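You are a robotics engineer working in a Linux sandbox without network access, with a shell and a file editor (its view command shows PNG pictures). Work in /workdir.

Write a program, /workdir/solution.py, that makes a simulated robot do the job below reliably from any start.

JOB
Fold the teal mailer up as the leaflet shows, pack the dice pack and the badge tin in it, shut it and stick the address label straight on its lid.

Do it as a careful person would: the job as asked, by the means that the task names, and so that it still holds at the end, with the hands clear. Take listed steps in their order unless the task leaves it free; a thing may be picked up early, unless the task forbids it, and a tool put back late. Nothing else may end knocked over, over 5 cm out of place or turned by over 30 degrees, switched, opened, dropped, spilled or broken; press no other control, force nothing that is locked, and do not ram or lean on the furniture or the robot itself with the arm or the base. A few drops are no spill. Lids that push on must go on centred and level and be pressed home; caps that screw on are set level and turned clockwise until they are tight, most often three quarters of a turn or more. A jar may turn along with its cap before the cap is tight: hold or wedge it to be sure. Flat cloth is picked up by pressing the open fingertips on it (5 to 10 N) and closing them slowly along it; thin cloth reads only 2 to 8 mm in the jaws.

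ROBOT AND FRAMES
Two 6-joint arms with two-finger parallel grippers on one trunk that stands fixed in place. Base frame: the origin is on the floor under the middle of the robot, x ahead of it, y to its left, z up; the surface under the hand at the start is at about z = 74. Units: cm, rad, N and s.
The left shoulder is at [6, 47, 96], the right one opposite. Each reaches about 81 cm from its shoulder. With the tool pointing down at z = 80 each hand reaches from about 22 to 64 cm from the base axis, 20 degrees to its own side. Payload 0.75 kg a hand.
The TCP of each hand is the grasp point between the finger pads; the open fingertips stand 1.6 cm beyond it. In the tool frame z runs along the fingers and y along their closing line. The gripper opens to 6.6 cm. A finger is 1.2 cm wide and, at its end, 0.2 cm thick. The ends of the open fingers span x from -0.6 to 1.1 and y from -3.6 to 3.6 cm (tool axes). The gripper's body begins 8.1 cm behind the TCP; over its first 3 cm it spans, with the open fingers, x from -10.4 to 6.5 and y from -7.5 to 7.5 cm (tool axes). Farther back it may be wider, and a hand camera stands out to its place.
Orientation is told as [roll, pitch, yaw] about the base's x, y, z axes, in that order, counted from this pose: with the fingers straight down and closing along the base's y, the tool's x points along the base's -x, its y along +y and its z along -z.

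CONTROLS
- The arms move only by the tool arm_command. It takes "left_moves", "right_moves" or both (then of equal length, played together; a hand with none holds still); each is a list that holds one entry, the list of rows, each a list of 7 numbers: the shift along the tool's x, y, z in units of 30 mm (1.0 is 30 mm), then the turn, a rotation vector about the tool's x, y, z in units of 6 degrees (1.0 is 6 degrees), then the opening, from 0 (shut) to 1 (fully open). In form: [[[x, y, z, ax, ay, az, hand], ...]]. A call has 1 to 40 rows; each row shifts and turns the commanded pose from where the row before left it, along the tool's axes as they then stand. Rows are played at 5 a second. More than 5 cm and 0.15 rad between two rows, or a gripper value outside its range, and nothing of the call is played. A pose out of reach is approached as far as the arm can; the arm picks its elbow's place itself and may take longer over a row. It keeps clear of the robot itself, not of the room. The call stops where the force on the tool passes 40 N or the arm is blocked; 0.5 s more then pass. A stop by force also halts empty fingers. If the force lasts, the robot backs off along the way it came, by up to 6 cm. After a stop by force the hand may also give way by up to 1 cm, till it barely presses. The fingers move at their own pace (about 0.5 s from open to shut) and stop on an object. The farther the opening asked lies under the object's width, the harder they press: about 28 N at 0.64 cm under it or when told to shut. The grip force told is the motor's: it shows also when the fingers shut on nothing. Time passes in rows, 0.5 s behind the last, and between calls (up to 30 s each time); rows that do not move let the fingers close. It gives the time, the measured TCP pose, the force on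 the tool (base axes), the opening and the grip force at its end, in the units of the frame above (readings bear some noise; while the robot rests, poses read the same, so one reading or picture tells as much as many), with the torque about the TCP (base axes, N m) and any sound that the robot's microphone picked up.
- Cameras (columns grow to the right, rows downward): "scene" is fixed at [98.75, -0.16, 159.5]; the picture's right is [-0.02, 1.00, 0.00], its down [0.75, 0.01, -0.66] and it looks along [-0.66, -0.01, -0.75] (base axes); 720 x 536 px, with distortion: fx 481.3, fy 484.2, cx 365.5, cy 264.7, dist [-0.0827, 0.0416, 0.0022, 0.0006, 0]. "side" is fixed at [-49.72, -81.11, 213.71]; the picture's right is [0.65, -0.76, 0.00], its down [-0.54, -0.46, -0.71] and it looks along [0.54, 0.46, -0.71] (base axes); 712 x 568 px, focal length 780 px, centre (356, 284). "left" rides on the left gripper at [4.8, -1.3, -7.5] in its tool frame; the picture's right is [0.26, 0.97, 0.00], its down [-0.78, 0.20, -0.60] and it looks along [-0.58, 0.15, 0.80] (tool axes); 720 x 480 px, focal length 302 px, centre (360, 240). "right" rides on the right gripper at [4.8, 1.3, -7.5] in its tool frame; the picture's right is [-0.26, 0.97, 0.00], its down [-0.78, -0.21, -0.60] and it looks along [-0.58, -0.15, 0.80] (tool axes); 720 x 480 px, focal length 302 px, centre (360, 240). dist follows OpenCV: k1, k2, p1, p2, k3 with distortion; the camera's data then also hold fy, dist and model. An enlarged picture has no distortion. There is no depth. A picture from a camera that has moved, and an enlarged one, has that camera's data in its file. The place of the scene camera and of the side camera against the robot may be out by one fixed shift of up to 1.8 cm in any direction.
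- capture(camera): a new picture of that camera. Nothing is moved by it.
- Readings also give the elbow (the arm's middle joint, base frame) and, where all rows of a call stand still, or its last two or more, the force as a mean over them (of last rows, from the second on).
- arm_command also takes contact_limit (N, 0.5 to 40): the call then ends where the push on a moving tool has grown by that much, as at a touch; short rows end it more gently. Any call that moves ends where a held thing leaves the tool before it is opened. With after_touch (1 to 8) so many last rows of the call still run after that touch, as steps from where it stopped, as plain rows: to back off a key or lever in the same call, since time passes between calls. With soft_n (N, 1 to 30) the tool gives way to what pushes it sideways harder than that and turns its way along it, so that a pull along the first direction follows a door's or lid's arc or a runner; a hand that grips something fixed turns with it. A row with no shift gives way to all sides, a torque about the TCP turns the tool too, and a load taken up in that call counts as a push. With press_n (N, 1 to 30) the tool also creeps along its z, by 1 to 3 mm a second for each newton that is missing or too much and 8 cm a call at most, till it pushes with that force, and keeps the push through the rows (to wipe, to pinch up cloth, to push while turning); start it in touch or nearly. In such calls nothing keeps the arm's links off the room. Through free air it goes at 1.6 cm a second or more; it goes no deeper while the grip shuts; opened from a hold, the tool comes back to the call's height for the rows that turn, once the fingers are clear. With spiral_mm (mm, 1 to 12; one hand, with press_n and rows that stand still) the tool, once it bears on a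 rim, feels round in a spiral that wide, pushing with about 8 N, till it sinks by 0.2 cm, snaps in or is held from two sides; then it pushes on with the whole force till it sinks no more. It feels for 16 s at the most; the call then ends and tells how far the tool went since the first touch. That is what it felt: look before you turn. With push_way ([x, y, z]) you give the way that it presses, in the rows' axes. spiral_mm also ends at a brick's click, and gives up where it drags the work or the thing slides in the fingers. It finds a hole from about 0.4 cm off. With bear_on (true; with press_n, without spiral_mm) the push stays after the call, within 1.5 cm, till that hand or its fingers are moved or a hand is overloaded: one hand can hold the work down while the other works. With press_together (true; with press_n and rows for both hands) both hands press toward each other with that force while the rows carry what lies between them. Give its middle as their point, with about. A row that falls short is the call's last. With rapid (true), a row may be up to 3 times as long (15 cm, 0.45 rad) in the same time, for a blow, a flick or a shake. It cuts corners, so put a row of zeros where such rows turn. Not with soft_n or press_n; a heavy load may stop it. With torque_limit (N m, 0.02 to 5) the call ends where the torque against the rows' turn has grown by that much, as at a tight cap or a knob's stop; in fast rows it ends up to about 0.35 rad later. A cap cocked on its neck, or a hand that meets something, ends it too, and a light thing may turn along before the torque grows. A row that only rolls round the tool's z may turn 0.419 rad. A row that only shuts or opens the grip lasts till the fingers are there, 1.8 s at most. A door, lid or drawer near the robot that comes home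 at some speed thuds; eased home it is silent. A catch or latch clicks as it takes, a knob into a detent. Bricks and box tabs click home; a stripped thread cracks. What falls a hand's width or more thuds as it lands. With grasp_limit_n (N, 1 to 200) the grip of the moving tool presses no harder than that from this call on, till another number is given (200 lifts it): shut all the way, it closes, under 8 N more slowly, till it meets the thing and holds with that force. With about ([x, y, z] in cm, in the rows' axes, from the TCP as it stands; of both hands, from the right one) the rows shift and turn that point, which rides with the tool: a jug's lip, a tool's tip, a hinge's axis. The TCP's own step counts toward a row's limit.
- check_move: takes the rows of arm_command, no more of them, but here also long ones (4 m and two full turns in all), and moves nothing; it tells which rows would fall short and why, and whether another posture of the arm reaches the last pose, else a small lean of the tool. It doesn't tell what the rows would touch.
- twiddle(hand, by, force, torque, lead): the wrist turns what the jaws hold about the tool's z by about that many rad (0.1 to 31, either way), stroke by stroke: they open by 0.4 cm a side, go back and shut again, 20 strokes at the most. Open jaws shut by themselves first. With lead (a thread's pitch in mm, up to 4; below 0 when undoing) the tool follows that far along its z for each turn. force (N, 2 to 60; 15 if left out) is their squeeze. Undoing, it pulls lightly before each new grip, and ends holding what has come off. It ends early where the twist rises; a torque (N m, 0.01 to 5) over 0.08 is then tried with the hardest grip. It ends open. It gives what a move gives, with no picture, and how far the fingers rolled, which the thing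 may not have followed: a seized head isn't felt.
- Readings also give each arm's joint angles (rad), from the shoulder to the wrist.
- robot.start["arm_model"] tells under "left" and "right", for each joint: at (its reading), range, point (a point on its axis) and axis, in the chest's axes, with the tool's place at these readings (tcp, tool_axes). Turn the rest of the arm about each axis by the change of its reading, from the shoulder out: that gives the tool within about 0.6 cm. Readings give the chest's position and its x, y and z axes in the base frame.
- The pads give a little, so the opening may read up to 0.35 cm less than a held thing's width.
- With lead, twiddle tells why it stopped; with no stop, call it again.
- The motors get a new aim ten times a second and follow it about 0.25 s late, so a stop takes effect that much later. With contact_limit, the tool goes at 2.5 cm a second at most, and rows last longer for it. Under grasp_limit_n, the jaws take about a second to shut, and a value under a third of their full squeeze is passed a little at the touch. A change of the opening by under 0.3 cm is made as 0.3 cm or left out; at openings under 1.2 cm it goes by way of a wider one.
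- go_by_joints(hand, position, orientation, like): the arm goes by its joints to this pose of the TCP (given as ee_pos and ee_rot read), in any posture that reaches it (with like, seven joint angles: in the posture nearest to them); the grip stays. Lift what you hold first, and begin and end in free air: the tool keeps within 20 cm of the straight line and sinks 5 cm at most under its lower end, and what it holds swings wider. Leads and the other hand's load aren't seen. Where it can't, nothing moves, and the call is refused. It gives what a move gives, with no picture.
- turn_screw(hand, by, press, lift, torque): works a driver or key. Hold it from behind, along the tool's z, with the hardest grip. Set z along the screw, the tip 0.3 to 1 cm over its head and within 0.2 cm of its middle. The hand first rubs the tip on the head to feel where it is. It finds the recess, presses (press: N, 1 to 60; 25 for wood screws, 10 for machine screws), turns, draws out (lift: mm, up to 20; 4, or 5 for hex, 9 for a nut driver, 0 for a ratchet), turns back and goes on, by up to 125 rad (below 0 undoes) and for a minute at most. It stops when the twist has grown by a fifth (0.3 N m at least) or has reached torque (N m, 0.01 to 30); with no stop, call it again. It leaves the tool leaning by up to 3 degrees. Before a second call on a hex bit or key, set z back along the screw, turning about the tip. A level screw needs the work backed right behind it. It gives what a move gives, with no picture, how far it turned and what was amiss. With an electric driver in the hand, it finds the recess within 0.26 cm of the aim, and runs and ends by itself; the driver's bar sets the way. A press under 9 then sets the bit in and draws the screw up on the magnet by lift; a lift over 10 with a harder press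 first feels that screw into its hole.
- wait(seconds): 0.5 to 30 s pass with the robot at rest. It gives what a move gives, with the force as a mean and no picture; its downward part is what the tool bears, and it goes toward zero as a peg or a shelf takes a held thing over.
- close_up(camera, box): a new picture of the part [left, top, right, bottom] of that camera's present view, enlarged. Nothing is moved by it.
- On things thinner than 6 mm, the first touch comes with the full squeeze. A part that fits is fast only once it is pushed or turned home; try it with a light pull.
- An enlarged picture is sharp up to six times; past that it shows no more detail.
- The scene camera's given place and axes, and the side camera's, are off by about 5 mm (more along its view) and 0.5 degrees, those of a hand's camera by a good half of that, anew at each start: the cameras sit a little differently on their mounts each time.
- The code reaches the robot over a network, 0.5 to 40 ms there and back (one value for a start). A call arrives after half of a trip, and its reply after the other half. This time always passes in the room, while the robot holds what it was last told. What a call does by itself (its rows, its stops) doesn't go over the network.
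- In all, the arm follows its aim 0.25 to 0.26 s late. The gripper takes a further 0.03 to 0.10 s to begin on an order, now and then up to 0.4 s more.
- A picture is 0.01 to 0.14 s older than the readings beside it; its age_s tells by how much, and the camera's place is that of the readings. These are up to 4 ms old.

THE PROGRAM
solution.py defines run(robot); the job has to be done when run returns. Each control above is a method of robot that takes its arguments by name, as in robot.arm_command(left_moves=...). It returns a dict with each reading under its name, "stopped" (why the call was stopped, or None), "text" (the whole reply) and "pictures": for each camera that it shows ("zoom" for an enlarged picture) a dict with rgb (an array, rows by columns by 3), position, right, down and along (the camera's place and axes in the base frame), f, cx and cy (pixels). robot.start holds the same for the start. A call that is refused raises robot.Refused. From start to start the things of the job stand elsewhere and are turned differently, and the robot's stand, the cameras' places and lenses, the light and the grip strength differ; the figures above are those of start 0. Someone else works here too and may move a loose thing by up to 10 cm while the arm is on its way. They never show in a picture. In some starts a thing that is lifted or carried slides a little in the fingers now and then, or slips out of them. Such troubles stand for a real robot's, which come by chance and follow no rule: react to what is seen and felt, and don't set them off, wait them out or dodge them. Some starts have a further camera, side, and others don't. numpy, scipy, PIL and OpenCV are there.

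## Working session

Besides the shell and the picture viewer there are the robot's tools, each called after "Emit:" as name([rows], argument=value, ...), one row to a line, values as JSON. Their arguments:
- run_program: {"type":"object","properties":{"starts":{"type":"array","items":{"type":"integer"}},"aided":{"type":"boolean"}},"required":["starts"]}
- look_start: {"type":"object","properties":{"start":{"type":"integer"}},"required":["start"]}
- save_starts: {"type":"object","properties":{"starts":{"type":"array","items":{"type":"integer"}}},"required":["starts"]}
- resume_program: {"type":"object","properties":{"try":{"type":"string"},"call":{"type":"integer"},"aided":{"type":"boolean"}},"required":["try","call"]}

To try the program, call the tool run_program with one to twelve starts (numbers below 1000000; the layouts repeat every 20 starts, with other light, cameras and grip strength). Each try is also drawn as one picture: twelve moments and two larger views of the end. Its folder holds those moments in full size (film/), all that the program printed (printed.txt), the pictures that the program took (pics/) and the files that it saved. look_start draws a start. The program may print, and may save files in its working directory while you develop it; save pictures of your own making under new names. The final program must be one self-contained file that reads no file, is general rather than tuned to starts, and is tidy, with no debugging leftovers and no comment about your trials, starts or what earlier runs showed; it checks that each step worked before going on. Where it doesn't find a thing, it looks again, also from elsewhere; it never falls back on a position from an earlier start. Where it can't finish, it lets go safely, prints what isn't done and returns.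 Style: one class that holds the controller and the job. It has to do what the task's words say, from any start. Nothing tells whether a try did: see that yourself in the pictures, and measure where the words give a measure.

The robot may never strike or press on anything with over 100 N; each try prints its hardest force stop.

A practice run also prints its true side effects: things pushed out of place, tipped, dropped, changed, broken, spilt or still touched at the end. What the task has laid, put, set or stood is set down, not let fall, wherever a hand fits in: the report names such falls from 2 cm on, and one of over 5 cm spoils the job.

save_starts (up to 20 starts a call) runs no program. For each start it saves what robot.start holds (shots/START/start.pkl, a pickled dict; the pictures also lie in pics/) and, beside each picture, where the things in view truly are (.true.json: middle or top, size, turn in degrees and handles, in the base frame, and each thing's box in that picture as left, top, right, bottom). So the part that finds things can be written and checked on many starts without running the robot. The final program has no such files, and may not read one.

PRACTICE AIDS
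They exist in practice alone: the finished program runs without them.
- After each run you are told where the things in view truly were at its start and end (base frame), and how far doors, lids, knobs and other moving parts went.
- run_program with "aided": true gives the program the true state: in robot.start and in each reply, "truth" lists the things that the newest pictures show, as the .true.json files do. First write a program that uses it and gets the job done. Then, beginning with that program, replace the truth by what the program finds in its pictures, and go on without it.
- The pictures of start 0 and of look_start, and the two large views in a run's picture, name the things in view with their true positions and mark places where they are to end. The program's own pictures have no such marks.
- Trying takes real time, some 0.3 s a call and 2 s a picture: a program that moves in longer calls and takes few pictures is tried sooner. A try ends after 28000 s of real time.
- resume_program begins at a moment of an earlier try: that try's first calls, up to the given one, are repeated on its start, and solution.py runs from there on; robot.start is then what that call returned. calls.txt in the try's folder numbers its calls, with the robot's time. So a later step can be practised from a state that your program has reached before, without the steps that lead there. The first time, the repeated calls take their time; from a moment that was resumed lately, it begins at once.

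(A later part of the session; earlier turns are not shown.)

```bash
cd /workdir && ls && wc -l src/*.py
```

```text
cal.pkl
dev
fit0.py
fit1.py
fit2.py
geo.py
pics
rect.py
runs
shots
solution.py
src
start0
t.py
v
  357 src/a_base.py
  225 src/b_motion.py
  260 src/c_vision.py
  715 src/d_job.py
 1557 total
```

```bash
cd /workdir && cat src/d_job.py
```

```text
    # Working the card

    def insist(self, step, done, scan=None, tries=4):
        """Repeats a step until it has worked, looking at the mailer after each go."""
        for _ in range(tries):
            if done():
                return
            try:
                step()
                self.survey(scan)
            except RuntimeError as trouble:
                print('Trying again:', trouble)
                self.withdraw()
                self.box = self.search_card([self.look(side) for side in HANDS])
                self.stand_by(*HANDS)
                self.survey(scan)
        if not done():
            raise RuntimeError('the card does not stay as it should')

    def lies_at(self, place, leeway):
        return np.linalg.norm((self.box - (*place, SQUARE)) * (.75, .75, 13)) < leeway

    def lay(self, place, step):
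        """Brings the mailer square to a place, with more leeway after each go."""
        leeway = iter(np.linspace(1, 2.5, 6))
        self.insist(step, lambda: self.lies_at(place, next(leeway)), tries=5)

    def way_to(self, place, pace):
        """Shifts and turns, in the mailer's frame, that take it square to a place."""
        shift, spin = self.in_box((*place, SQUARE))[0], SQUARE - self.box[2]
        count = int(max(2, np.linalg.norm(shift) / pace, abs(spin) / .06))
        return [(shift * u, turn(UP * spin * u)) for u in np.arange(1, count + 1) / count]

    def drag(self, place, x, y):
        """Slides the mailer under two fingertips; it ends away from the robot, which takes up the joints' play."""
        def slide(spot):
            path = [spot] + [shift + Q @ spot for shift, Q in way]
            ways = [unit(b - a + 1e-6) * [1, 1, 0] for a, b in zip(path, path[1:])]
            return [key(at, push=2 * ahead - 6.5 * UP) for at, ahead in zip(path[1:], ways)]

        way = self.way_to((place[0] - 3, place[1]), .8)
        way += [(way[-1][0] + way[-1][1] @ [0, run, 0], way[-1][1]) for run in (.75, 1.5, 2.25, 3)]
        self.swing({side: key((side * x, y, 8), self.squared() @ lean(side, 12, -7), 0) for side in HANDS})
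        self.move({side: [key((side * x, y, 1.5)), key((side * x, y, .35), rows=2), key(push=-6.5 * UP)] for side in HANDS})
        spots = {side: vec(*self.tip(side)[:2], .35) for side in HANDS}
        self.move({side: slide(spots[side]) for side in HANDS})
        self.box = vec(*place, SQUARE)
        for _ in range(4):
            lags = {side: (spots[side] - self.tip(side)) * [1, 1, 0] for side in HANDS}
            if max(map(np.linalg.norm, lags.values())) < .4:
                break
            self.move({side: [key(push=self.push[side] + 1.5 * lags[side], rows=2)] for side in HANDS})
        self.move({side: [key(push=-6.5 * UP, rows=2), key(push=0), key(spots[side] + UP * 1.2, rows=2),
                          key(spots[side] + [side * 2, -1, 8])] for side in HANDS})
        self.stand_by(*HANDS)

    def pin(self, x, y, R, force):
        """The right hand's fingertips hold flat card down on the table."""
        self.swing({RIGHT: key((x + 4, y - 2, 7.5), R, 0)})
        self.go(RIGHT, key((x, y, 3.3)), key((x, y, 1.3)), key((x, y, .32), rows=3), key(push=-force * UP))

    def unpin(self):
        at = self.goal(RIGHT)[0]
        self.go(RIGHT, key(push=-4 * UP, rows=2), key(push=0), key(at + UP, rows=2), key(at + UP * 3), key(at + [4, -2, 7]))

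    def pry(self, side, hinge, y, length, top, force, rows):
        """Pushes a fingertip against a flat flap's cut edge and carries the edge up by friction."""
        R, way = lean(side, 18), inward(side, 1, 0)
        edge = vec(side * (hinge + length), y, 0)
        self.swing({side: key(edge - way * 1.5 + UP * 7, R, .7, finger=lower(R))})
        self.go(side, key(edge - way + UP * .7), key(edge - way * .6, push=-2 * UP, rows=2),
                key(edge - way * .1, push=way * force - 2 * UP, rows=2))
        for relief in (2, 5, 8):
            if (edge - self.tip(side)) @ way > .45:
                self.go(side, key(push=way * force + relief * UP, rows=3))
        self.go(side, key(push=way * force - 8 * UP, rows=3))
        arc = [key(edge + way * length - (length + .1) * (way * np.cos(a) - UP * np.sin(a)),
                   push=force * (way * np.cos(a) - UP * np.sin(a))) for a in np.radians(np.linspace(0, top, rows + 1)[1:])]
        height = length * np.sin(np.radians(top))
        self.go(side, key(push=way * force - UP, rows=2), *arc, key(), key(edge - way * .5 + UP * height, push=0),
                key(edge - way * 1.5 + UP * 5), pace=5)

    def scoop(self, edge, at, R):
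        """The left hand slides a finger under a raised flap and pinches it."""
        way = unit(R[:, 2] * [1, 1, 0])
        under = vec(*edge, 0) + way * 1.5
        self.swing({LEFT: key(under - way * 3.5 + UP * 6, R, .4, finger=lower(R))})
        self.go(LEFT, key(under - way * 3.3 + UP), key(under - way * 3 + UP * .45, rows=2), key(under + UP * .45, rows=5),
                key(under + UP), key(at - UP * .2, rows=3), key(at, jaw=0, rows=5), key(rows=3, finger=0))
        if self.width(LEFT) > .08:
            return True
        self.leave(LEFT, key(jaw=.4), key(at - R[:, 2] * 6))
        return False

    def raise_back(self):
        """Takes the lid by its left wing and pulls the back wall up and over by it, sparing the lid's crease."""
        def wing(back, fold=None):
            fold = np.interp(back, [0, 60], [40, 8]) if fold is None else fold
            return flap_grip({'back': back, 'lid': max(-7, -back / 3), 'left wing': fold}, 'left wing', -11.4, 18, -18)

        first = self.folds['back'] * (self.folds['back'] > 28)
        if not first:
            self.pin(4, 16, lean(RIGHT, 35), 18)
            self.pry(LEFT, 8.22, 17.6, 4.92, top=42, force=5.5, rows=4)
            pinched = self.scoop((-13.1, 18.5), *wing(0))
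            self.unpin()
            if not pinched:
                return self.stand_by(RIGHT)
        self.pin(4, -3.6, tilt(RIGHT, 42, -10, -100), 16)
        if first:
            at, R = wing(first, 5)[0], wing(first)[1]
            self.swing({LEFT: key(at - R[:, 2] * 9 + [0, -8, 0], R, .8)})
            self.go(LEFT, key(at - R[:, 2] * 6), key(at, rows=4), key(*wing(first), jaw=0, rows=5), key(rows=2))
        self.go(LEFT, *[key(*wing(back)) for back in np.arange(75, first, -5)[::-1]], key(rows=5), key(*wing(62), rows=2))
        self.unpin()
        self.pin(17.8, 0, lean(RIGHT, 22), 16)
        self.go(LEFT, *[key(*wing(back)) for back in range(67, 133, 5)])
        self.wait(5)
        self.go(LEFT, *[key(*wing(*folds)) for folds in ((125, 4), (117, 0), (109, -12), (100, -22), (92, -22), (85, -5))])
        at, R = wing(85, -5)
        self.leave(LEFT, key(jaw=.5, rows=4), key(at - R[:, 2] * 6), key(at - R[:, 2] * 8 + [0, -8, 0]))
        self.unpin()
        self.stand_by(RIGHT)
        self.folds['back'] = 68

    def squash(self, end, x, r):
        """Presses a wall slowly far past upright, so that its crease sets square."""
        way = on_wall(end, x, 151, r)[1]
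        self.go(LEFT, key(on_wall(end, x, 151, r)[0], push=way * 7, rows=10))
        for force in np.minimum(7 + .7 * np.arange(1, 13), 13):
            _, y, z = self.tip(LEFT)
            angle = np.degrees(np.arctan2(z - CARD / 2, end * y - 5.4)) + 2
            if angle > 157:
                break
            self.go(LEFT, key(on_wall(end, x, max(151, angle + 3), r)[0], push=way * force, rows=5))
        self.wait(1)

    def set_back(self):
        """Reaches behind the raised lid and presses the back wall over."""
        def wall(angle, r=5, force=0, rows=1):
            at, way = on_wall(1, -4, angle, r)
            return key(at, push=way * force, rows=rows)

        def behind(angle):
            at = on_wall(1, -6, angle, 14)[0] + [0, 6, 0]
            return [key((-21, -2, 17), lean(LEFT, 40), 0), key(at + [-14, 0, 2], lean(LEFT, 50)), key(at)]

        self.pin(17.8, 0, lean(RIGHT, 22), 16)
        self.go(LEFT, *behind(self.folds['back']), key((-5, 9, 13.5)), key((-4, 4, 13), lean(LEFT, 32, -8)),
                wall(115, 9), key(R=lean(LEFT, 28, -8)), wall(128, 6, 1.5), wall(135, 5, 2.5, 3), wall(142, 5, 4, 3))
        self.squash(1, -4, 5)
        self.go(LEFT, wall(140), wall(125, 7), key((-4, 5, 14)), *behind(80)[::-1])
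        self.unpin()
        self.stand_by(*HANDS)
        self.folds.update({'back': 94, 'left back ear': -38, 'right back ear': -38})

    def raise_front(self):
        """Takes the front wall by its left ear and bends it until its edge stays off the table."""
        def ear(front):
            folds = {'front': front, 'left front ear': np.interp(front, [0, 50], [40, 30])}
            return flap_grip(folds, 'left front ear', -12.3, -8.6, 6)

        self.pin(4, -3.6, tilt(RIGHT, 48, 10, -105), 16)
        self.pry(LEFT, 9, -8, 4.9, top=45, force=3, rows=5)
        if self.scoop((-13.9, -8.7), *ear(0)):
            self.go(LEFT, *[key(*ear(front)) for front in (*range(5, 46, 5), 40, 30)])
            at, R = ear(30)
            self.leave(LEFT, key(jaw=.4, rows=4), key(at - R[:, 2] * 5))
        self.unpin()
        self.stand_by(RIGHT)

    def set_front(self):
        """Ploughs the front wall up from below and presses it over."""
        def wall(angle, r=5.2, force=0, rows=1):
            at, way = on_wall(-1, 5, angle, r)
            return key(at, push=way * force, rows=rows)

        first = max(8, self.folds['front'] - 15)
        start = on_wall(-1, 5, 0, 7)[0]
        self.pin(12, -1.5, tilt(RIGHT, 42, -5, -100), 16)
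        self.swing({LEFT: key((-8, -13, 10), tilt(LEFT, 15, 60, 30), 0)})
        self.go(LEFT, key(start + UP * 7, tilt(LEFT, 34, 58, 30)), key(start + UP * .55), wall(first, 5.3),
                *[wall(a, force=np.interp(a, [15, 45], [.5, 2.2])) for a in range(15, 136, 8) if a > first], wall(142, 5.2, 4, 4))
        self.squash(-1, 5, 5.2)
        self.go(LEFT, *[wall(angle) for angle in range(143, 70, -12)], wall(60, 7), key((-8, -10, 10)))
        self.unpin()
        self.stand_by(*HANDS)
        self.folds.update({'front': 92, 'left front ear': -31, 'right front ear': -31})

    def pinch(self, side, at, R, jaw, force):
        """Comes down over a standing panel's edge, pinches it and bears down on it."""
        self.go(side, key(at - R[:, 2] * 5.5, R, jaw, finger=0), key(at, rows=4), key(jaw=0, rows=4), key(rows=2),
                key(push=-force * UP, rows=3))
        if not .08 < self.width(side) < 1.3:
            raise RuntimeError(f'the {HANDS[side]} hand missed the card')

    def unpinch(self, side, *keys):
        at, R = self.goal(side)
        self.leave(side, key(jaw=.5, rows=3), key(at - R[:, 2] * 6), *keys)

    def steady(self, side):
        """The other hand holds the mailer for work on one side: by the front wall, or by the finished left wall."""
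        if side == LEFT and not self.holds(RIGHT):
            self.swing({RIGHT: key((9, -5.4, 12), lean(RIGHT, 18, 0, 90), .55)})
            self.pinch(RIGHT, vec(6, -5.4, 3.6), lean(RIGHT, 18, 0, 90), .55, 10)
        if side == RIGHT and not self.holds(LEFT):
            self.swing({LEFT: key((-9, -5, 12), lean(LEFT, 0, 30), .45)})
            self.pinch(LEFT, vec(-9, -1, 3.8), lean(LEFT, 0, 30), .45, 10)

    def carry(self, place):
        """The left hand slides the mailer by its finished left wall."""
        self.steady(RIGHT)
        at, R = self.goal(LEFT)
        self.go(LEFT, key(push=-UP), *[key(shift + Q @ at, Q @ R) for shift, Q in self.way_to(place, 1.2)],
                key(push=-10 * UP, rows=2))
        self.box = vec(*place, SQUARE)

    def put_back(self):
        self.carry(FOR_REST)
        self.unpinch(LEFT)

    def fold_ear(self, side, end):
        """A fingertip takes one ear round, well past square; at the back the hand passes the lid's wing."""
        name = f"{HANDS[side]} {'front' if end < 0 else 'back'} ear"
        folds = {**self.folds, 'front': 90} if side == LEFT else self.folds
        hand = ((48, 48, 48), (8, -5, -5), (15, 15, 15)) if end < 0 else ((49, 50, 52), (-10, 15, 23), (0, 2, 15))

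        def ear(angle, off=.5, force=0):
            height = np.interp(angle, [90, 152], [1.9, 1.5])
            at, Q = on_panel({**folds, name: angle}, name, side * 12.2, end * (5.25 + height), -off)
            return key(at, tilt(side, *[np.interp(angle, [-10, 70, 140], row) for row in hand]), push=Q[:, 2] * force)

        start = ear(min(self.folds[name], 0))
        before = start['at'] + [0, end * 2.4, 0]
        self.swing({side: key((side * 19, before[1] * .6, 8), start['R'], 0)})
        self.go(side, key(before + [side * 3.5, 0, 4.5]), key(before + [side, 0, .5]), key(before), start,
                *[ear(angle, force=np.interp(angle, [0, 25], [0, .8])) for angle in np.linspace(0, 156, 14)])
        self.wait(3)
        self.go(side, *[ear(angle) for angle in np.linspace(156, 75, 5)[1:]], key(ear(75, 6)['at'] + UP * 3))
        self.folds[name] = 90

    def fold_ears(self, side):
        self.steady(side)
        for end, wall in ((-1, 'front'), (1, 'back')):
            if self.folds[f'{HANDS[side]} {wall} ear'] < 75:
                self.fold_ear(side, end)
        self.stand_by(side)

    def take_side(self, side, last):
        """Runs the open fingers along a side wall's faces and raises it to an angle."""
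        angle = self.folds[HANDS[side] + ' outer wall']
        if angle < 25:
            R = lean(side, 50)
            self.swing({side: key(beside(side, 24.5, 7), R, .9, finger=lower(R))})
            keys = [key(beside(side, 23.5, 1.5)), key(beside(side, 21, 1), rows=3),
                    key(beside(side, 19.5, 1.3), push=inward(side, .3, .3), rows=2),
                    key(beside(side, 17.3, 2.2), jaw=.7, push=inward(side, .6, .8), rows=3)]
        else:
            R = lean(side, min(50, 88 - angle))
            self.swing({side: key(on_side(side, angle, 15), R, .9)})
            keys = [key(on_side(side, angle, 7), rows=5), key(on_side(side, angle, 6.3), jaw=.4, finger=lower(lean(side, 50)))]
        for to, by, back, jaw in ((33, 50, 0, .4), (55, 32, 0, .3), (72, 15, 15, .3), (89, -3, 25, .3)):
            if angle < to <= last:
                push = inward(side, np.cos(np.radians(by)), np.sin(np.radians(by)))
                keys.append(key(on_side(side, to, 6.2), lean(side, by, back), jaw, 3, push))
        self.go(side, *keys)

    def pry_side(self, side):
        self.steady(side)
        self.pry(side, 9.33, 0, 12.24, top=48, force=3, rows=9)
        self.stand_by(side)

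    def raise_side(self, side):
        self.steady(side)
        self.take_side(side, 89)
        self.wait(2)
        self.leave(side, key(on_side(side, 72, 6.5), lean(side, 15, 15)), key(on_side(side, 55, 7.5), lean(side, 32), .6),
                   key(on_side(side, 48, 15)))
        self.folds[HANDS[side] + ' outer wall'] = 50

    def crease_side(self, side):
        """Clamps the inner wall right above the wall's top strip and bends the strip's outer crease."""
< truncated lines 283-423 >

    def room(self, side, poses):
        """How much room the joints, and the hand before the robot's own platform, have in (tip, tool axes) poses."""
        least = .6
        for at, wanted in poses:
            try:
                q = self.solve(side, at - wanted @ TIP, wanted)
            except RuntimeError:
                return -np.inf
            tcp, R = self.true_pose(side, q, self.cal[side])
            x, _, z = (tcp + HAND_CORNERS @ R.T).T
            gap = np.maximum(x - PLATFORM[0], z - PLATFORM[1]).min()
            askew = np.linalg.norm(turn_vector(R.T @ box_frame(self.box)[1] @ wanted))
            least = min(least, (q - Q_LOW).min() - askew, (Q_HIGH - q).min() - askew, q[4] - .1, gap / 4)
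        return least

    def grasp_for(self, name, place):
        """The left hand's axes for taking a thing: across its width, with the fingers clear of its neighbour."""
        at, Q = self.in_box(place)
        others = [self.in_box(spot)[0] for other, spot in self.places.items() if other not in (name, LABEL)]
        choices = []
        for angle in (90, 270) if name == DICE else range(0, 360, 20):
            about = (Q if name == DICE else np.eye(3)) @ rz(angle)
            crowded = sum(max(0, 5 - np.linalg.norm(at + about[:, 0] * x - other)) for other in others for x in (-3.6, 3.6))
            for aside, back in ((0, 14), (0, 24), (0, 4), (8, 14), (-8, 14)):
                R = about @ lean(LEFT, aside, back, 180)
                room = self.room(LEFT, [(at + shift, R) for shift in (UP * .75, UP * 5, UP * 5 - R[:, 2] * 7)])
                choices.append((room - crowded - .02 * abs(aside) - .01 * abs(back - 14) + .05 * about[0, 0], R))
        return at + UP * .75, max(choices, key=lambda choice: choice[0])[1]

    def pick(self, name):
        """Takes a thing off the table, after a last look from right above it."""
        place = self.seek(LEFT, name)
        for _ in range(4):
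            at, R = self.grasp_for(name, place)
            self.swing({LEFT: key(at - R[:, 2] * 7 + UP * 4, R, 1)})
            self.go(LEFT, key(at - R[:, 2] * 7))
            met, seen = self.find_thing(self.look(LEFT), name, 0)
            if met > .6 and np.linalg.norm(seen[:2] - place[:2]) < 1.2 and (name == TIN or abs(np.sin(seen[2] - place[2])) < .15):
                break
            self.go(LEFT, key(at + UP * 11))
            place = seen if met > .6 else self.seek(LEFT, name)
        else:
            raise RuntimeError(f'the {name} does not lie still')
        at = self.in_box(seen)[0] + UP * .75
        self.go(LEFT, key(at - R[:, 2] * 2.5), key(at, rows=4), key(rows=2), key(jaw=0, rows=4), key(rows=2))
        if self.width(LEFT) > 1.3:
            self.go(LEFT, key(at + UP * 4.5, rows=3))
        if self.width(LEFT) < 1.3:
            raise RuntimeError(f'the {name} was missed')

    def put(self, at, back_off):
        """Sets the held thing down and lets go."""
        self.go(LEFT, key(at + UP * 2), key(at, rows=4), key(rows=2))
        held = self.width(LEFT)
        self.go(LEFT, key(jaw=min(1, (held + 1.1) / SPAN), rows=3), key(rows=3), key(at + back_off))
        if held < 1.3:
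            raise RuntimeError('it slipped out of the fingers')

    def clutter(self, spot):
        """How far the colours around a spot differ, which is little where the table is bare."""
        view = self.look_over(LEFT, spot, 18)
        pixels = project(vec(*spot, TABLE) + DISC, view['eye'], view['axes'])[0]
        colours = cv2.GaussianBlur(view['image'], (0, 0), 1.5) + 10
        return np.ptp(np.percentile(sample(colours[..., 2] / colours.sum(2), pixels), (1, 99)))

    def make_room(self):
        """Moves a thing aside that lies where the left side wall is to be worked."""
        def in_the_way(name):
            return 27 < self.places[name][0] < 61 and self.places[name][1] < 31

        def move_aside(name):
            spot = min(SPARE_SPOTS, key=lambda spot: max(self.clutter(spot), .03))
            self.pick(name)
            at = self.in_box((*spot, 0))[0] + UP * .8
            turns = [rz(angle) @ self.goal(LEFT)[1] for angle in sorted(range(-180, 180, 30), key=abs)]
            R = max(turns, key=lambda R: min(.3, self.room(LEFT, [(at, R), (at + UP * 10, R)])))
            self.swing({LEFT: key(at + UP * 4.5, R)})
            self.put(at, UP * 10)
            self.places[name] = vec(*spot, 0)
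            self.seek(LEFT, name)
            self.stand_by(LEFT)

        for name in (DICE, TIN):
            self.seek(LEFT, name)
        self.stand_by(LEFT)
        for name in (DICE, TIN):
            self.insist(lambda: move_aside(name), lambda: not in_the_way(name))

    def is_packed(self, name):
        return name in self.places and (np.abs(self.in_box(self.places[name])[0][:2]) < (7, 4.2)).all()

    def look_inside(self, name):
        self.go(LEFT, key((0, -2, 11), jaw=1))
        met, place = self.find_thing(self.look(LEFT), name, CARD)
        if met > .4 and abs(self.in_box(place)[0][0]) < 7:
            self.places[name] = place
        self.go(LEFT, key((-18, -6, 14)))
        self.stand_by(LEFT)

    def pack(self, name, x):
        R = lean(LEFT, 0, 14, 180)
        try:
            self.pick(name)
        except RuntimeError:
            self.withdraw()
            self.swing({LEFT: key((-18, -6, 14), R, 1)})
            return self.look_inside(name)
        self.swing({LEFT: key((-26, -1, 5.3), R)})
        self.go(LEFT, key((-15, -2, 5.3)), key((-13, -2, 8.5)), key((x, -1.5, 8.5)), key((x, -.5, 6)))
        self.put(vec(x, -.5, 1.1), vec(0, -1.5, 8))
        self.look_inside(name)

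    def peel_label(self):
        """The right hand pinches the label's free corner and lifts it off the feeder; returns its bearing on the label."""
        place = self.seek(RIGHT, LABEL)
        middle, Q = self.in_box((*place[:2], SQUARE + (place[2] - SQUARE + np.pi / 2) % np.pi - np.pi / 2))
        corner = middle + Q @ LABEL_CORNER + UP * FEEDER_TOP

        def ease(choice):
            bearing, by = choice
            R, landing = Q @ rz(-bearing) @ lean(RIGHT, by), rz(-bearing) @ lean(RIGHT, 79)
            poses = [(corner + shift, R) for shift in (0, UP * 8, UP * 8 - R[:, 2] * 5)]
            poses += [(LABEL_SPOT + LABEL_CORNER + shift, landing) for shift in (UP, UP * 6, vec(12, -2, 10))]
            return min(self.room(RIGHT, poses), .3) - .004 * abs(bearing - 18) - .015 * (72 - by)

        bearing, by = max(((bearing, by) for bearing in range(-6, 25, 3) for by in (72, 66)), key=ease)
        R = Q @ rz(-bearing) @ lean(RIGHT, by)
        way = unit(R[:, 2] * [1, 1, 0])
        self.swing({RIGHT: key(corner - way * 5 + UP * 10, R, .4)})
        self.go(RIGHT, key(corner - way * 3), key(corner, rows=5), key(rows=3), key(jaw=0, rows=4), key(rows=4))
        self.go(RIGHT, *[key(corner + Q @ vec(0, y, z), rows=6) for y, z in ((0, 1), (0, 2.5), (.5, 5), (0, 8))])
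        return bearing

    def lay_label(self):
        """Lines the label up over the lid and lands it far corner first; the left hand holds it while the right slips out."""
        def landing(height, by):
            slack = 9.2 - np.sqrt(9.2 ** 2 - min(height, 3.3) ** 2)
            return key(corner + unit([-6.9, 6.1, 0]) * slack + UP * height, about @ lean(RIGHT, by), rows=6)

        corner, about = LABEL_SPOT + LABEL_CORNER, rz(-self.peel_label())
        self.swing({RIGHT: key(corner + [12, -2, 10], about @ lean(RIGHT, 76))})
        self.go(RIGHT, key(corner + UP * 6, about @ lean(RIGHT, 80)), key(rows=5))
        middle, Q = self.see_label(HELD_LABEL, 6)
        corner, about = LABEL_SPOT + Q.T @ (corner - middle), Q.T @ about
        self.go(RIGHT, *[landing(height, 80) for height in (6, 3.5, 2.5, 1.6)], landing(1, 78))
        spot = LABEL_SPOT + [-1.7, .5, 0]
        self.swing({LEFT: key(spot + [-3, 0, 7], lean(LEFT, 20, 0, -90), .55)})
        self.go(LEFT, key(spot + UP * 3), key(spot + UP, rows=2), key(spot, push=-7 * UP, rows=5), key(rows=3))
        self.go(RIGHT, key(jaw=.15, rows=3, finger=lower(about @ lean(RIGHT, 78))), key(rows=3))
        self.go(RIGHT, key(self.goal(RIGHT)[0] + about @ [3, 0, 0], rows=6), key(corner + [10, -3, 6]))
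        self.labelled = True
        self.stand_by(RIGHT)
        self.leave(LEFT, key(spot + [-1, 0, 5]))

    def see_label(self, name, height):
        """Middle and axes of the label at a height over the lid."""
        met, place = 0, None
        for x, y in ((-1, -1), (-3, -4), (-3, 2)):
            if met < .65:
                self.swing({LEFT: key(LABEL_SPOT + [x, y, height + 10], lean(LEFT, 6, 3), 1)})
                met, place = max((met, place), self.find_thing(self.look(LEFT), name, LID_TOP + height), key=lambda found: found[0])
        if met < .45:
            raise RuntimeError('the label is not to be seen over the lid')
        middle, Q = self.in_box(place)
        return middle + UP * LID_TOP, Q * [np.sign(Q[0, 0]), np.sign(Q[0, 0]), 1]

    def rub_label(self):
        """Presses the label on all over."""
        middle, Q = self.see_label(LABEL, 0)
        dabs = []
        for spread in (1.4, 3.8, 6.2):
            for y in (0, 1.4, 2.8, -1.4, -2.8):
                at = middle + Q[:, 1] * y
                dabs += [key(at + UP * .8, Q @ lean(LEFT, 0, 8), spread / SPAN, 2), key(at, push=-4 * UP, rows=3),
                         key(at + UP * .8, push=0, rows=2)]
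        self.go(LEFT, key(middle + UP * 3), *dabs)
        self.leave(LEFT, key(middle + UP * 6))

    # The job

    def find_mailer(self):
        self.park()
        self.box = self.search_card([self.look(side) for side in HANDS])
        self.insist(lambda: self.calibrate(FIRST_LOOKS), lambda: self.sightings)

    def square_up(self):
        self.lay(FOR_LID, lambda: self.drag(FOR_LID, 11.5, 2.5))
        self.insist(lambda: self.calibrate(SECOND_LOOKS), lambda: len(self.sightings) > 1)

    def fold_back(self):
        def next_step():
            if self.folds['back'] < 54:
                return self.raise_back()
            return self.set_back() if self.lies_at(FOR_BACK, 1.8) else self.drag(FOR_BACK, 16, -2.5)

        self.insist(next_step, lambda: self.folds['back'] > 87,
                    {'back': (0, 110), 'lid': (-4, 28), 'left back ear': (-60, 10), 'right back ear': (-60, 10)}, tries=12)

    def fold_front(self):
        self.lay(FOR_FRONT, lambda: self.drag(FOR_FRONT, 16, -2.5))
        self.insist(self.raise_front, lambda: self.folds['front'] > 10, {'front': (0, 40), 'left front ear': (0, 40)}, tries=6)
        self.insist(self.set_front, lambda: self.folds['front'] > 85,
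                    {'front': (0, 110), 'left front ear': (-60, 20), 'right front ear': (-60, 20)})

    def fold_ears_in(self, side):
        ears = {f'{HANDS[side]} {wall} ear': (-70, 110) for wall in ('front', 'back')}
        if side == RIGHT:
            self.insist(lambda: self.carry(FOR_RIGHT), lambda: np.linalg.norm(self.box[:2] - FOR_RIGHT) < 2)
        self.insist(lambda: self.fold_ears(side), lambda: all(self.folds[ear] > 75 for ear in ears), ears)

    def fold_side(self, side):
        outer, top, inner = (f'{HANDS[side]} {name}' for name in ('outer wall', 'wall top', 'inner wall'))
        self.insist(lambda: self.pry_side(side), lambda: self.folds[outer] > 7, {outer: (0, 40)}, tries=6)
        self.insist(lambda: self.raise_side(side), lambda: self.folds[outer] > 35, {outer: (0, 80)})
        if side == RIGHT:
            self.insist(lambda: self.carry(FOR_REST), lambda: np.linalg.norm(self.box[:2] - FOR_REST) < 2)
        self.insist(lambda: self.crease_side(side), lambda: self.folds[top] + self.folds[inner] > 25,
                    {top: (0, 70), outer: (30, 70)})

    def lock_side(self, side):
        outer, top, inner = (f'{HANDS[side]} {name}' for name in ('outer wall', 'wall top', 'inner wall'))
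        self.clicked = False
        self.insist(lambda: self.roll_side(side), lambda: self.clicked and self.folds[outer] > 82,
                    {outer: (38, 94), top: (30, 94), inner: (2, 110)})
        self.locked |= {name for name in NAMES if name.startswith(HANDS[side]) and 'wing' not in name}
        self.folds.update(dict.fromkeys(self.locked, 90))
        self.unpinch(-side)

    def pack_things(self):
        for name, x in ((TIN, 3.3), (DICE, -3.3)):
            self.insist(lambda: self.pack(name, x), lambda: self.is_packed(name), tries=6)

    def fold_wings(self):
        self.outlook = HIGH_OUTLOOK
        for side in HANDS:
            name = HANDS[side] + ' wing'
            self.insist(lambda: self.fold_wing(side), lambda: self.folds[name] > 87, {name: (0, 110), 'lid': (-10, 18)})

    def shut(self):
        def next_step():
            if self.folds['lid'] < 20 and not self.lies_at(FOR_REST, 2.2):
                return self.put_back()
            if self.folds['tuck'] < 25:
                return self.crease_tuck()
            return self.shut_lid() if self.folds['lid'] < 68 else self.press_lid()

        self.insist(next_step, lambda: self.folds['lid'] > 81, {'lid': (-10, 94), 'tuck': (-20, 110)}, tries=8)

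    def stick_label(self):
        self.insist(self.lay_label, lambda: self.labelled, tries=3)
        self.rub_label()
        self.survey()
        middle, Q = self.see_label(LABEL, 0)
        if np.linalg.norm(middle - LABEL_SPOT) > 1.5 or abs(Q[1, 0]) > .1:
            raise RuntimeError('the label sits askew')

    def stages(self):
        return [('finding the mailer', self.find_mailer),
                ('making room', self.make_room),
                ('laying the mailer square', self.square_up),
                ('folding the back wall', self.fold_back),
                ('folding the front wall', self.fold_front),
                ('folding the left ears', lambda: self.fold_ears_in(LEFT)),
                ('raising the left wall', lambda: self.fold_side(LEFT)),
                ('locking the left wall', lambda: self.lock_side(LEFT)),
                ('folding the right ears', lambda: self.fold_ears_in(RIGHT)),
                ('raising the right wall', lambda: self.fold_side(RIGHT)),
                ('locking the right wall', lambda: self.lock_side(RIGHT)),
                ('packing', self.pack_things),
                ('folding the wings', self.fold_wings),
                ('shutting the lid', self.shut),
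                ('sticking the label on', self.stick_label)]

    def run(self):
        stages = self.stages()
        for i, (_, stage) in enumerate(stages):
            try:
                stage()
            except RuntimeError as trouble:
                print(f"Not done: {', '.join(name for name, _ in stages[i:])} ({trouble}).")
                break
        else:
            print('The mailer is folded, packed, shut and labelled.')
        try:
            self.withdraw()
        except RuntimeError as trouble:
            print(f'The hands are not parked ({trouble}).')


def run(robot):
    MailerPacker(robot).run()
```

```bash
cd /workdir && sed -n 280,425p src/d_job.py
```

```text
    def crease_side(self, side):
        """Clamps the inner wall right above the wall's top strip and bends the strip's outer crease."""
        self.steady(side)
        self.take_side(side, 72)
        self.go(side, key(on_side(side, 78, 6.15), lean(side, 5, 22), .3, 3, 0),
                key(on_side(side, 80, 6.15), jaw=0, rows=4, finger=0), key(rows=3),
                *[key(on_side(side, angle, 6.15), lean(side, by, 23), rows=4) for angle, by in ((68, -10), (58, -25), (50, -40))])
        self.wait(2)
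        self.leave(side, key(R=lean(side, -12, 23)), key(jaw=.4, rows=3), key((side * 12.3, -3, 13), lean(side, 0, 22)))
        self.folds.update({HANDS[side] + ' outer wall': 50, HANDS[side] + ' wall top': 42})

    def roll_side(self, side):
        """One finger curls the inner wall down inside; a low squeeze and a push send its tabs into the slots."""
        curl = CURL_AGAIN if self.folds[HANDS[side] + ' inner wall'] > 35 else CURL
        keys = [key(beside(side, x, z), lean(side, by, back), jaw, 3, inward(side, *push)) for x, z, by, back, jaw, *push in curl]
        self.steady(side)
        self.swing({side: key(keys[0]['at'] + UP * 4, keys[0]['R'], 1, finger=-lower(keys[0]['R']))})
        self.go(side, *keys, key(rows=2))
        self.go(side, key(beside(side, 8.6, 1.5), lean(side, 0, 26), .36, 3, 0, finger=0), key(rows=2),
                key(beside(side, 9, 1.5), jaw=0, rows=5), key(rows=5))
        closed = self.width(side) < 1.2
        if closed:
            self.go(side, key(beside(side, 9, 1.2), push=-8 * UP, rows=6), key(beside(side, 9, 1), push=-14 * UP, rows=6))
            for _ in range(7):
                if not self.clicked:
                    self.go(side, key(push=self.push[side] - 2 * UP * (self.strain(side) < 29), rows=2), key(rows=6))
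        self.go(side, key(self.tip(side), push=0, rows=3), key(jaw=.4, rows=3), key((side * 9, -4, 8.5)))
        if closed:
            self.go(side, key(beside(side, 8.8, 8.5), lean(side, 0, 22, 72), 0), key(beside(side, 8.8, 6.9), rows=3),
                    key(beside(side, 8.8, 6.35), rows=3), key(beside(side, 8.8, 6.2), push=-19 * UP, rows=12))
            self.wait(5)
            self.folds.update({f'{HANDS[side]} {name}': 90 for name in ('outer wall', 'wall top', 'inner wall')})
        self.leave(side, key((side * 9, -3, 10)))

    def pinch_tuck(self, side):
        """One hand takes the raised lid by its tuck flap."""
        at, R = tuck_grip(side, self.folds['lid'], self.folds['tuck'])
        before = at - R[:, 2] * 6
        self.swing({side: key(before + [side * 16, -7, 0], R, .8)})
        self.go(side, key(before + [side * 8, -2.4, .5]))
        self.pinch(side, at, R, .8, 6)

    def fold_wing(self, side):
        name = HANDS[side] + ' wing'

        def wing(angle, off=.5, r=3.5, force=0):
            at, Q = on_panel({'back': 89, name: angle}, name, side * (8.22 + r), 16.6, -off)
            return key(at, tilt(side, 55, np.interp(angle, [60, 160], [10, 30]), 15), push=Q[:, 2] * force)

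        self.pinch_tuck(-side)
        self.swing({side: key((side * 19, 3, 13), tilt(side, 55, 10, 15), 0)})
        self.go(side, wing(-20, 2, 7), wing(-10, 1.3),
                *[wing(angle, force=np.interp(angle, [0, 20], [0, 1.6])) for angle in np.linspace(0, 168, 18)])
        self.wait(4)
        self.leave(side, *[wing(angle) for angle in np.linspace(168, 80, 5)[1:]], key(wing(80, 7)['at'] + UP * 2))
        self.unpinch(-side, key((-side * 17, -2, 23)))
        self.folds[name] = 99

    def press_strip(self):
        """The right hand's fingertips hold the mailer down by the top of its right wall."""
        R = lean(RIGHT, 42)
        self.swing({RIGHT: key((16, -1, 12), R, 0)})
        self.go(RIGHT, key((9.6, 0, 8), finger=lower(R)), key((9.05, 0, 6.9), rows=2), key((9.05, 0, 6.22), rows=3),
                key(push=-9 * UP, rows=4))

    def crease_tuck(self):
        """Bends the tuck flap square; it springs half way back."""
        self.press_strip()
        self.pinch_tuck(LEFT)
        self.go(LEFT, *[key(*tuck_grip(LEFT, *folds))
                        for folds in np.linspace((self.folds['lid'], self.folds['tuck']), (-8, 88), 12)])
        self.wait(3)
        self.go(LEFT, key(*tuck_grip(LEFT, -6, 70), push=0), key(*tuck_grip(LEFT, -4, 50)))
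        self.unpinch(LEFT, key((-16, -4, 22)))
        self.leave(RIGHT, key((13, 0, 11)))
        self.folds.update({'lid': 1, 'tuck': 45})

    def shut_lid(self):
        """Two fingertips astride the tuck's crease curl it in, lead it behind the front wall and press the lid home."""
        def faces(lid, tuck, r):
            folds = {'back': 89, 'lid': lid + 1, 'tuck': tuck}
            return on_panel(folds, 'lid', -2.5, 21.73 - r, 0)[0], on_panel(folds, 'tuck', -2.5, 21.73 + r, 0)[0]

        def hand(back):
            return lean(LEFT, 6, back, -90)

        def astride(lid, tuck, r):
            on_lid, on_tuck = faces(lid, tuck, r)
            span = on_lid - on_tuck
            R = hand(np.degrees(np.arctan2(span[2], span[1])))
            return key((on_lid + on_tuck) / 2, R, np.linalg.norm(span) / SPAN, 3, 3 * R[:, 2], finger=0)

        near = -np.sign(hand(0)[1, 1])
        first, back = self.folds['lid'] + self.folds['back'] - 90, min(self.folds['lid'], 30)
        lids, tucks = np.linspace(first + 1, min(first + 9, 45), 4), np.linspace(self.folds['tuck'], 112, 4)
        above = faces(first, tucks[0], 3)[1] + [0, .3, 4]
        self.press_strip()
        self.swing({LEFT: key(above + [-12, -7, 1], hand(45), 1)})
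        self.go(LEFT, key(above + [0, -5, 1]), key(above, hand(back + 4), finger=near), key(rows=2),
                *[key(faces(lid, tuck, 3)[1], hand(back - less), jaw, 4, -force * UP) for lid, tuck, less, jaw, force in
                  zip(lids, tucks, (0, 3, 8, 12), (1, 1, .95, .75), (0, 2, 3, 3))], key(rows=2))
        self.go(LEFT, *[astride(lid, 128, 3.2) for lid in np.linspace(lids[-1] + 5, 62, 9)], astride(67, 122, 2.9), key(rows=2))
        self.go(LEFT, *[key(faces(lid, 90, 2.6)[0], hand(back), None, 6, -force * UP, -near) for lid, back, force in
                        ((73, 25, 1), (79, 12, 1), (85, 0, 2), (90, -8, 3), (92, -10, 6))])
        self.wait(6)
        self.leave(LEFT, key(faces(88, 90, 2.6)[0]), key((-4, -4, 14)))
        self.leave(RIGHT, key((13, 0, 11)))
        self.folds.update({'lid': 90, 'tuck': 90})

    def press_lid(self):
        """Presses a lid home whose tuck flap is in already."""
        self.swing({LEFT: key((-6, -3, 15), lean(LEFT, 12), .8)})
        self.go(LEFT, key((0, -2.5, 10)), key((0, -2.5, 6), push=-7 * UP, rows=14))
        self.wait(4)
        self.leave(LEFT, key((0, -2.5, 7), rows=2), key((-4, -4, 14)))
        self.folds.update({'lid': 90, 'tuck': 90})

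    # The loose things

    def look_over(self, side, spot, height, floor=0):
        """A view of a spot on the table from above."""
        heading = np.arctan2(spot[1] - SHOULDERS[side][1], spot[0] - SHOULDERS[side][0])
        at, Q = self.in_box((*spot[:2], heading))
        self.swing({side: key(at + Q @ vec(-height * .4, 0, floor + height), Q @ ry(-10) @ DOWN, 1)})
        return self.look(side)

    def seek(self, side, name):
        """Looks for a thing where it was last seen, then from one spot after another, and closes in on it."""
        floor = FEEDER_TOP if name == LABEL else 0
        spots = [(self.places[name], 13)] if name in self.places else []
        for spot, height in spots + [(spot, 22) for spot in SEARCH[side]]:
            for _ in range(3):
                try:
                    met, place = self.find_thing(self.look_over(side, spot, height, floor), name, floor)
                except RuntimeError:
                    break
                if met < .35:
                    break
                if met > .65 and height < 20 and np.linalg.norm(place[:2] - spot[:2]) < 4:
                    self.places[name] = place
                    return place
                spot, height = place, 13
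        raise RuntimeError(f'the {name} is not to be seen')

    def room(self, side, poses):
```

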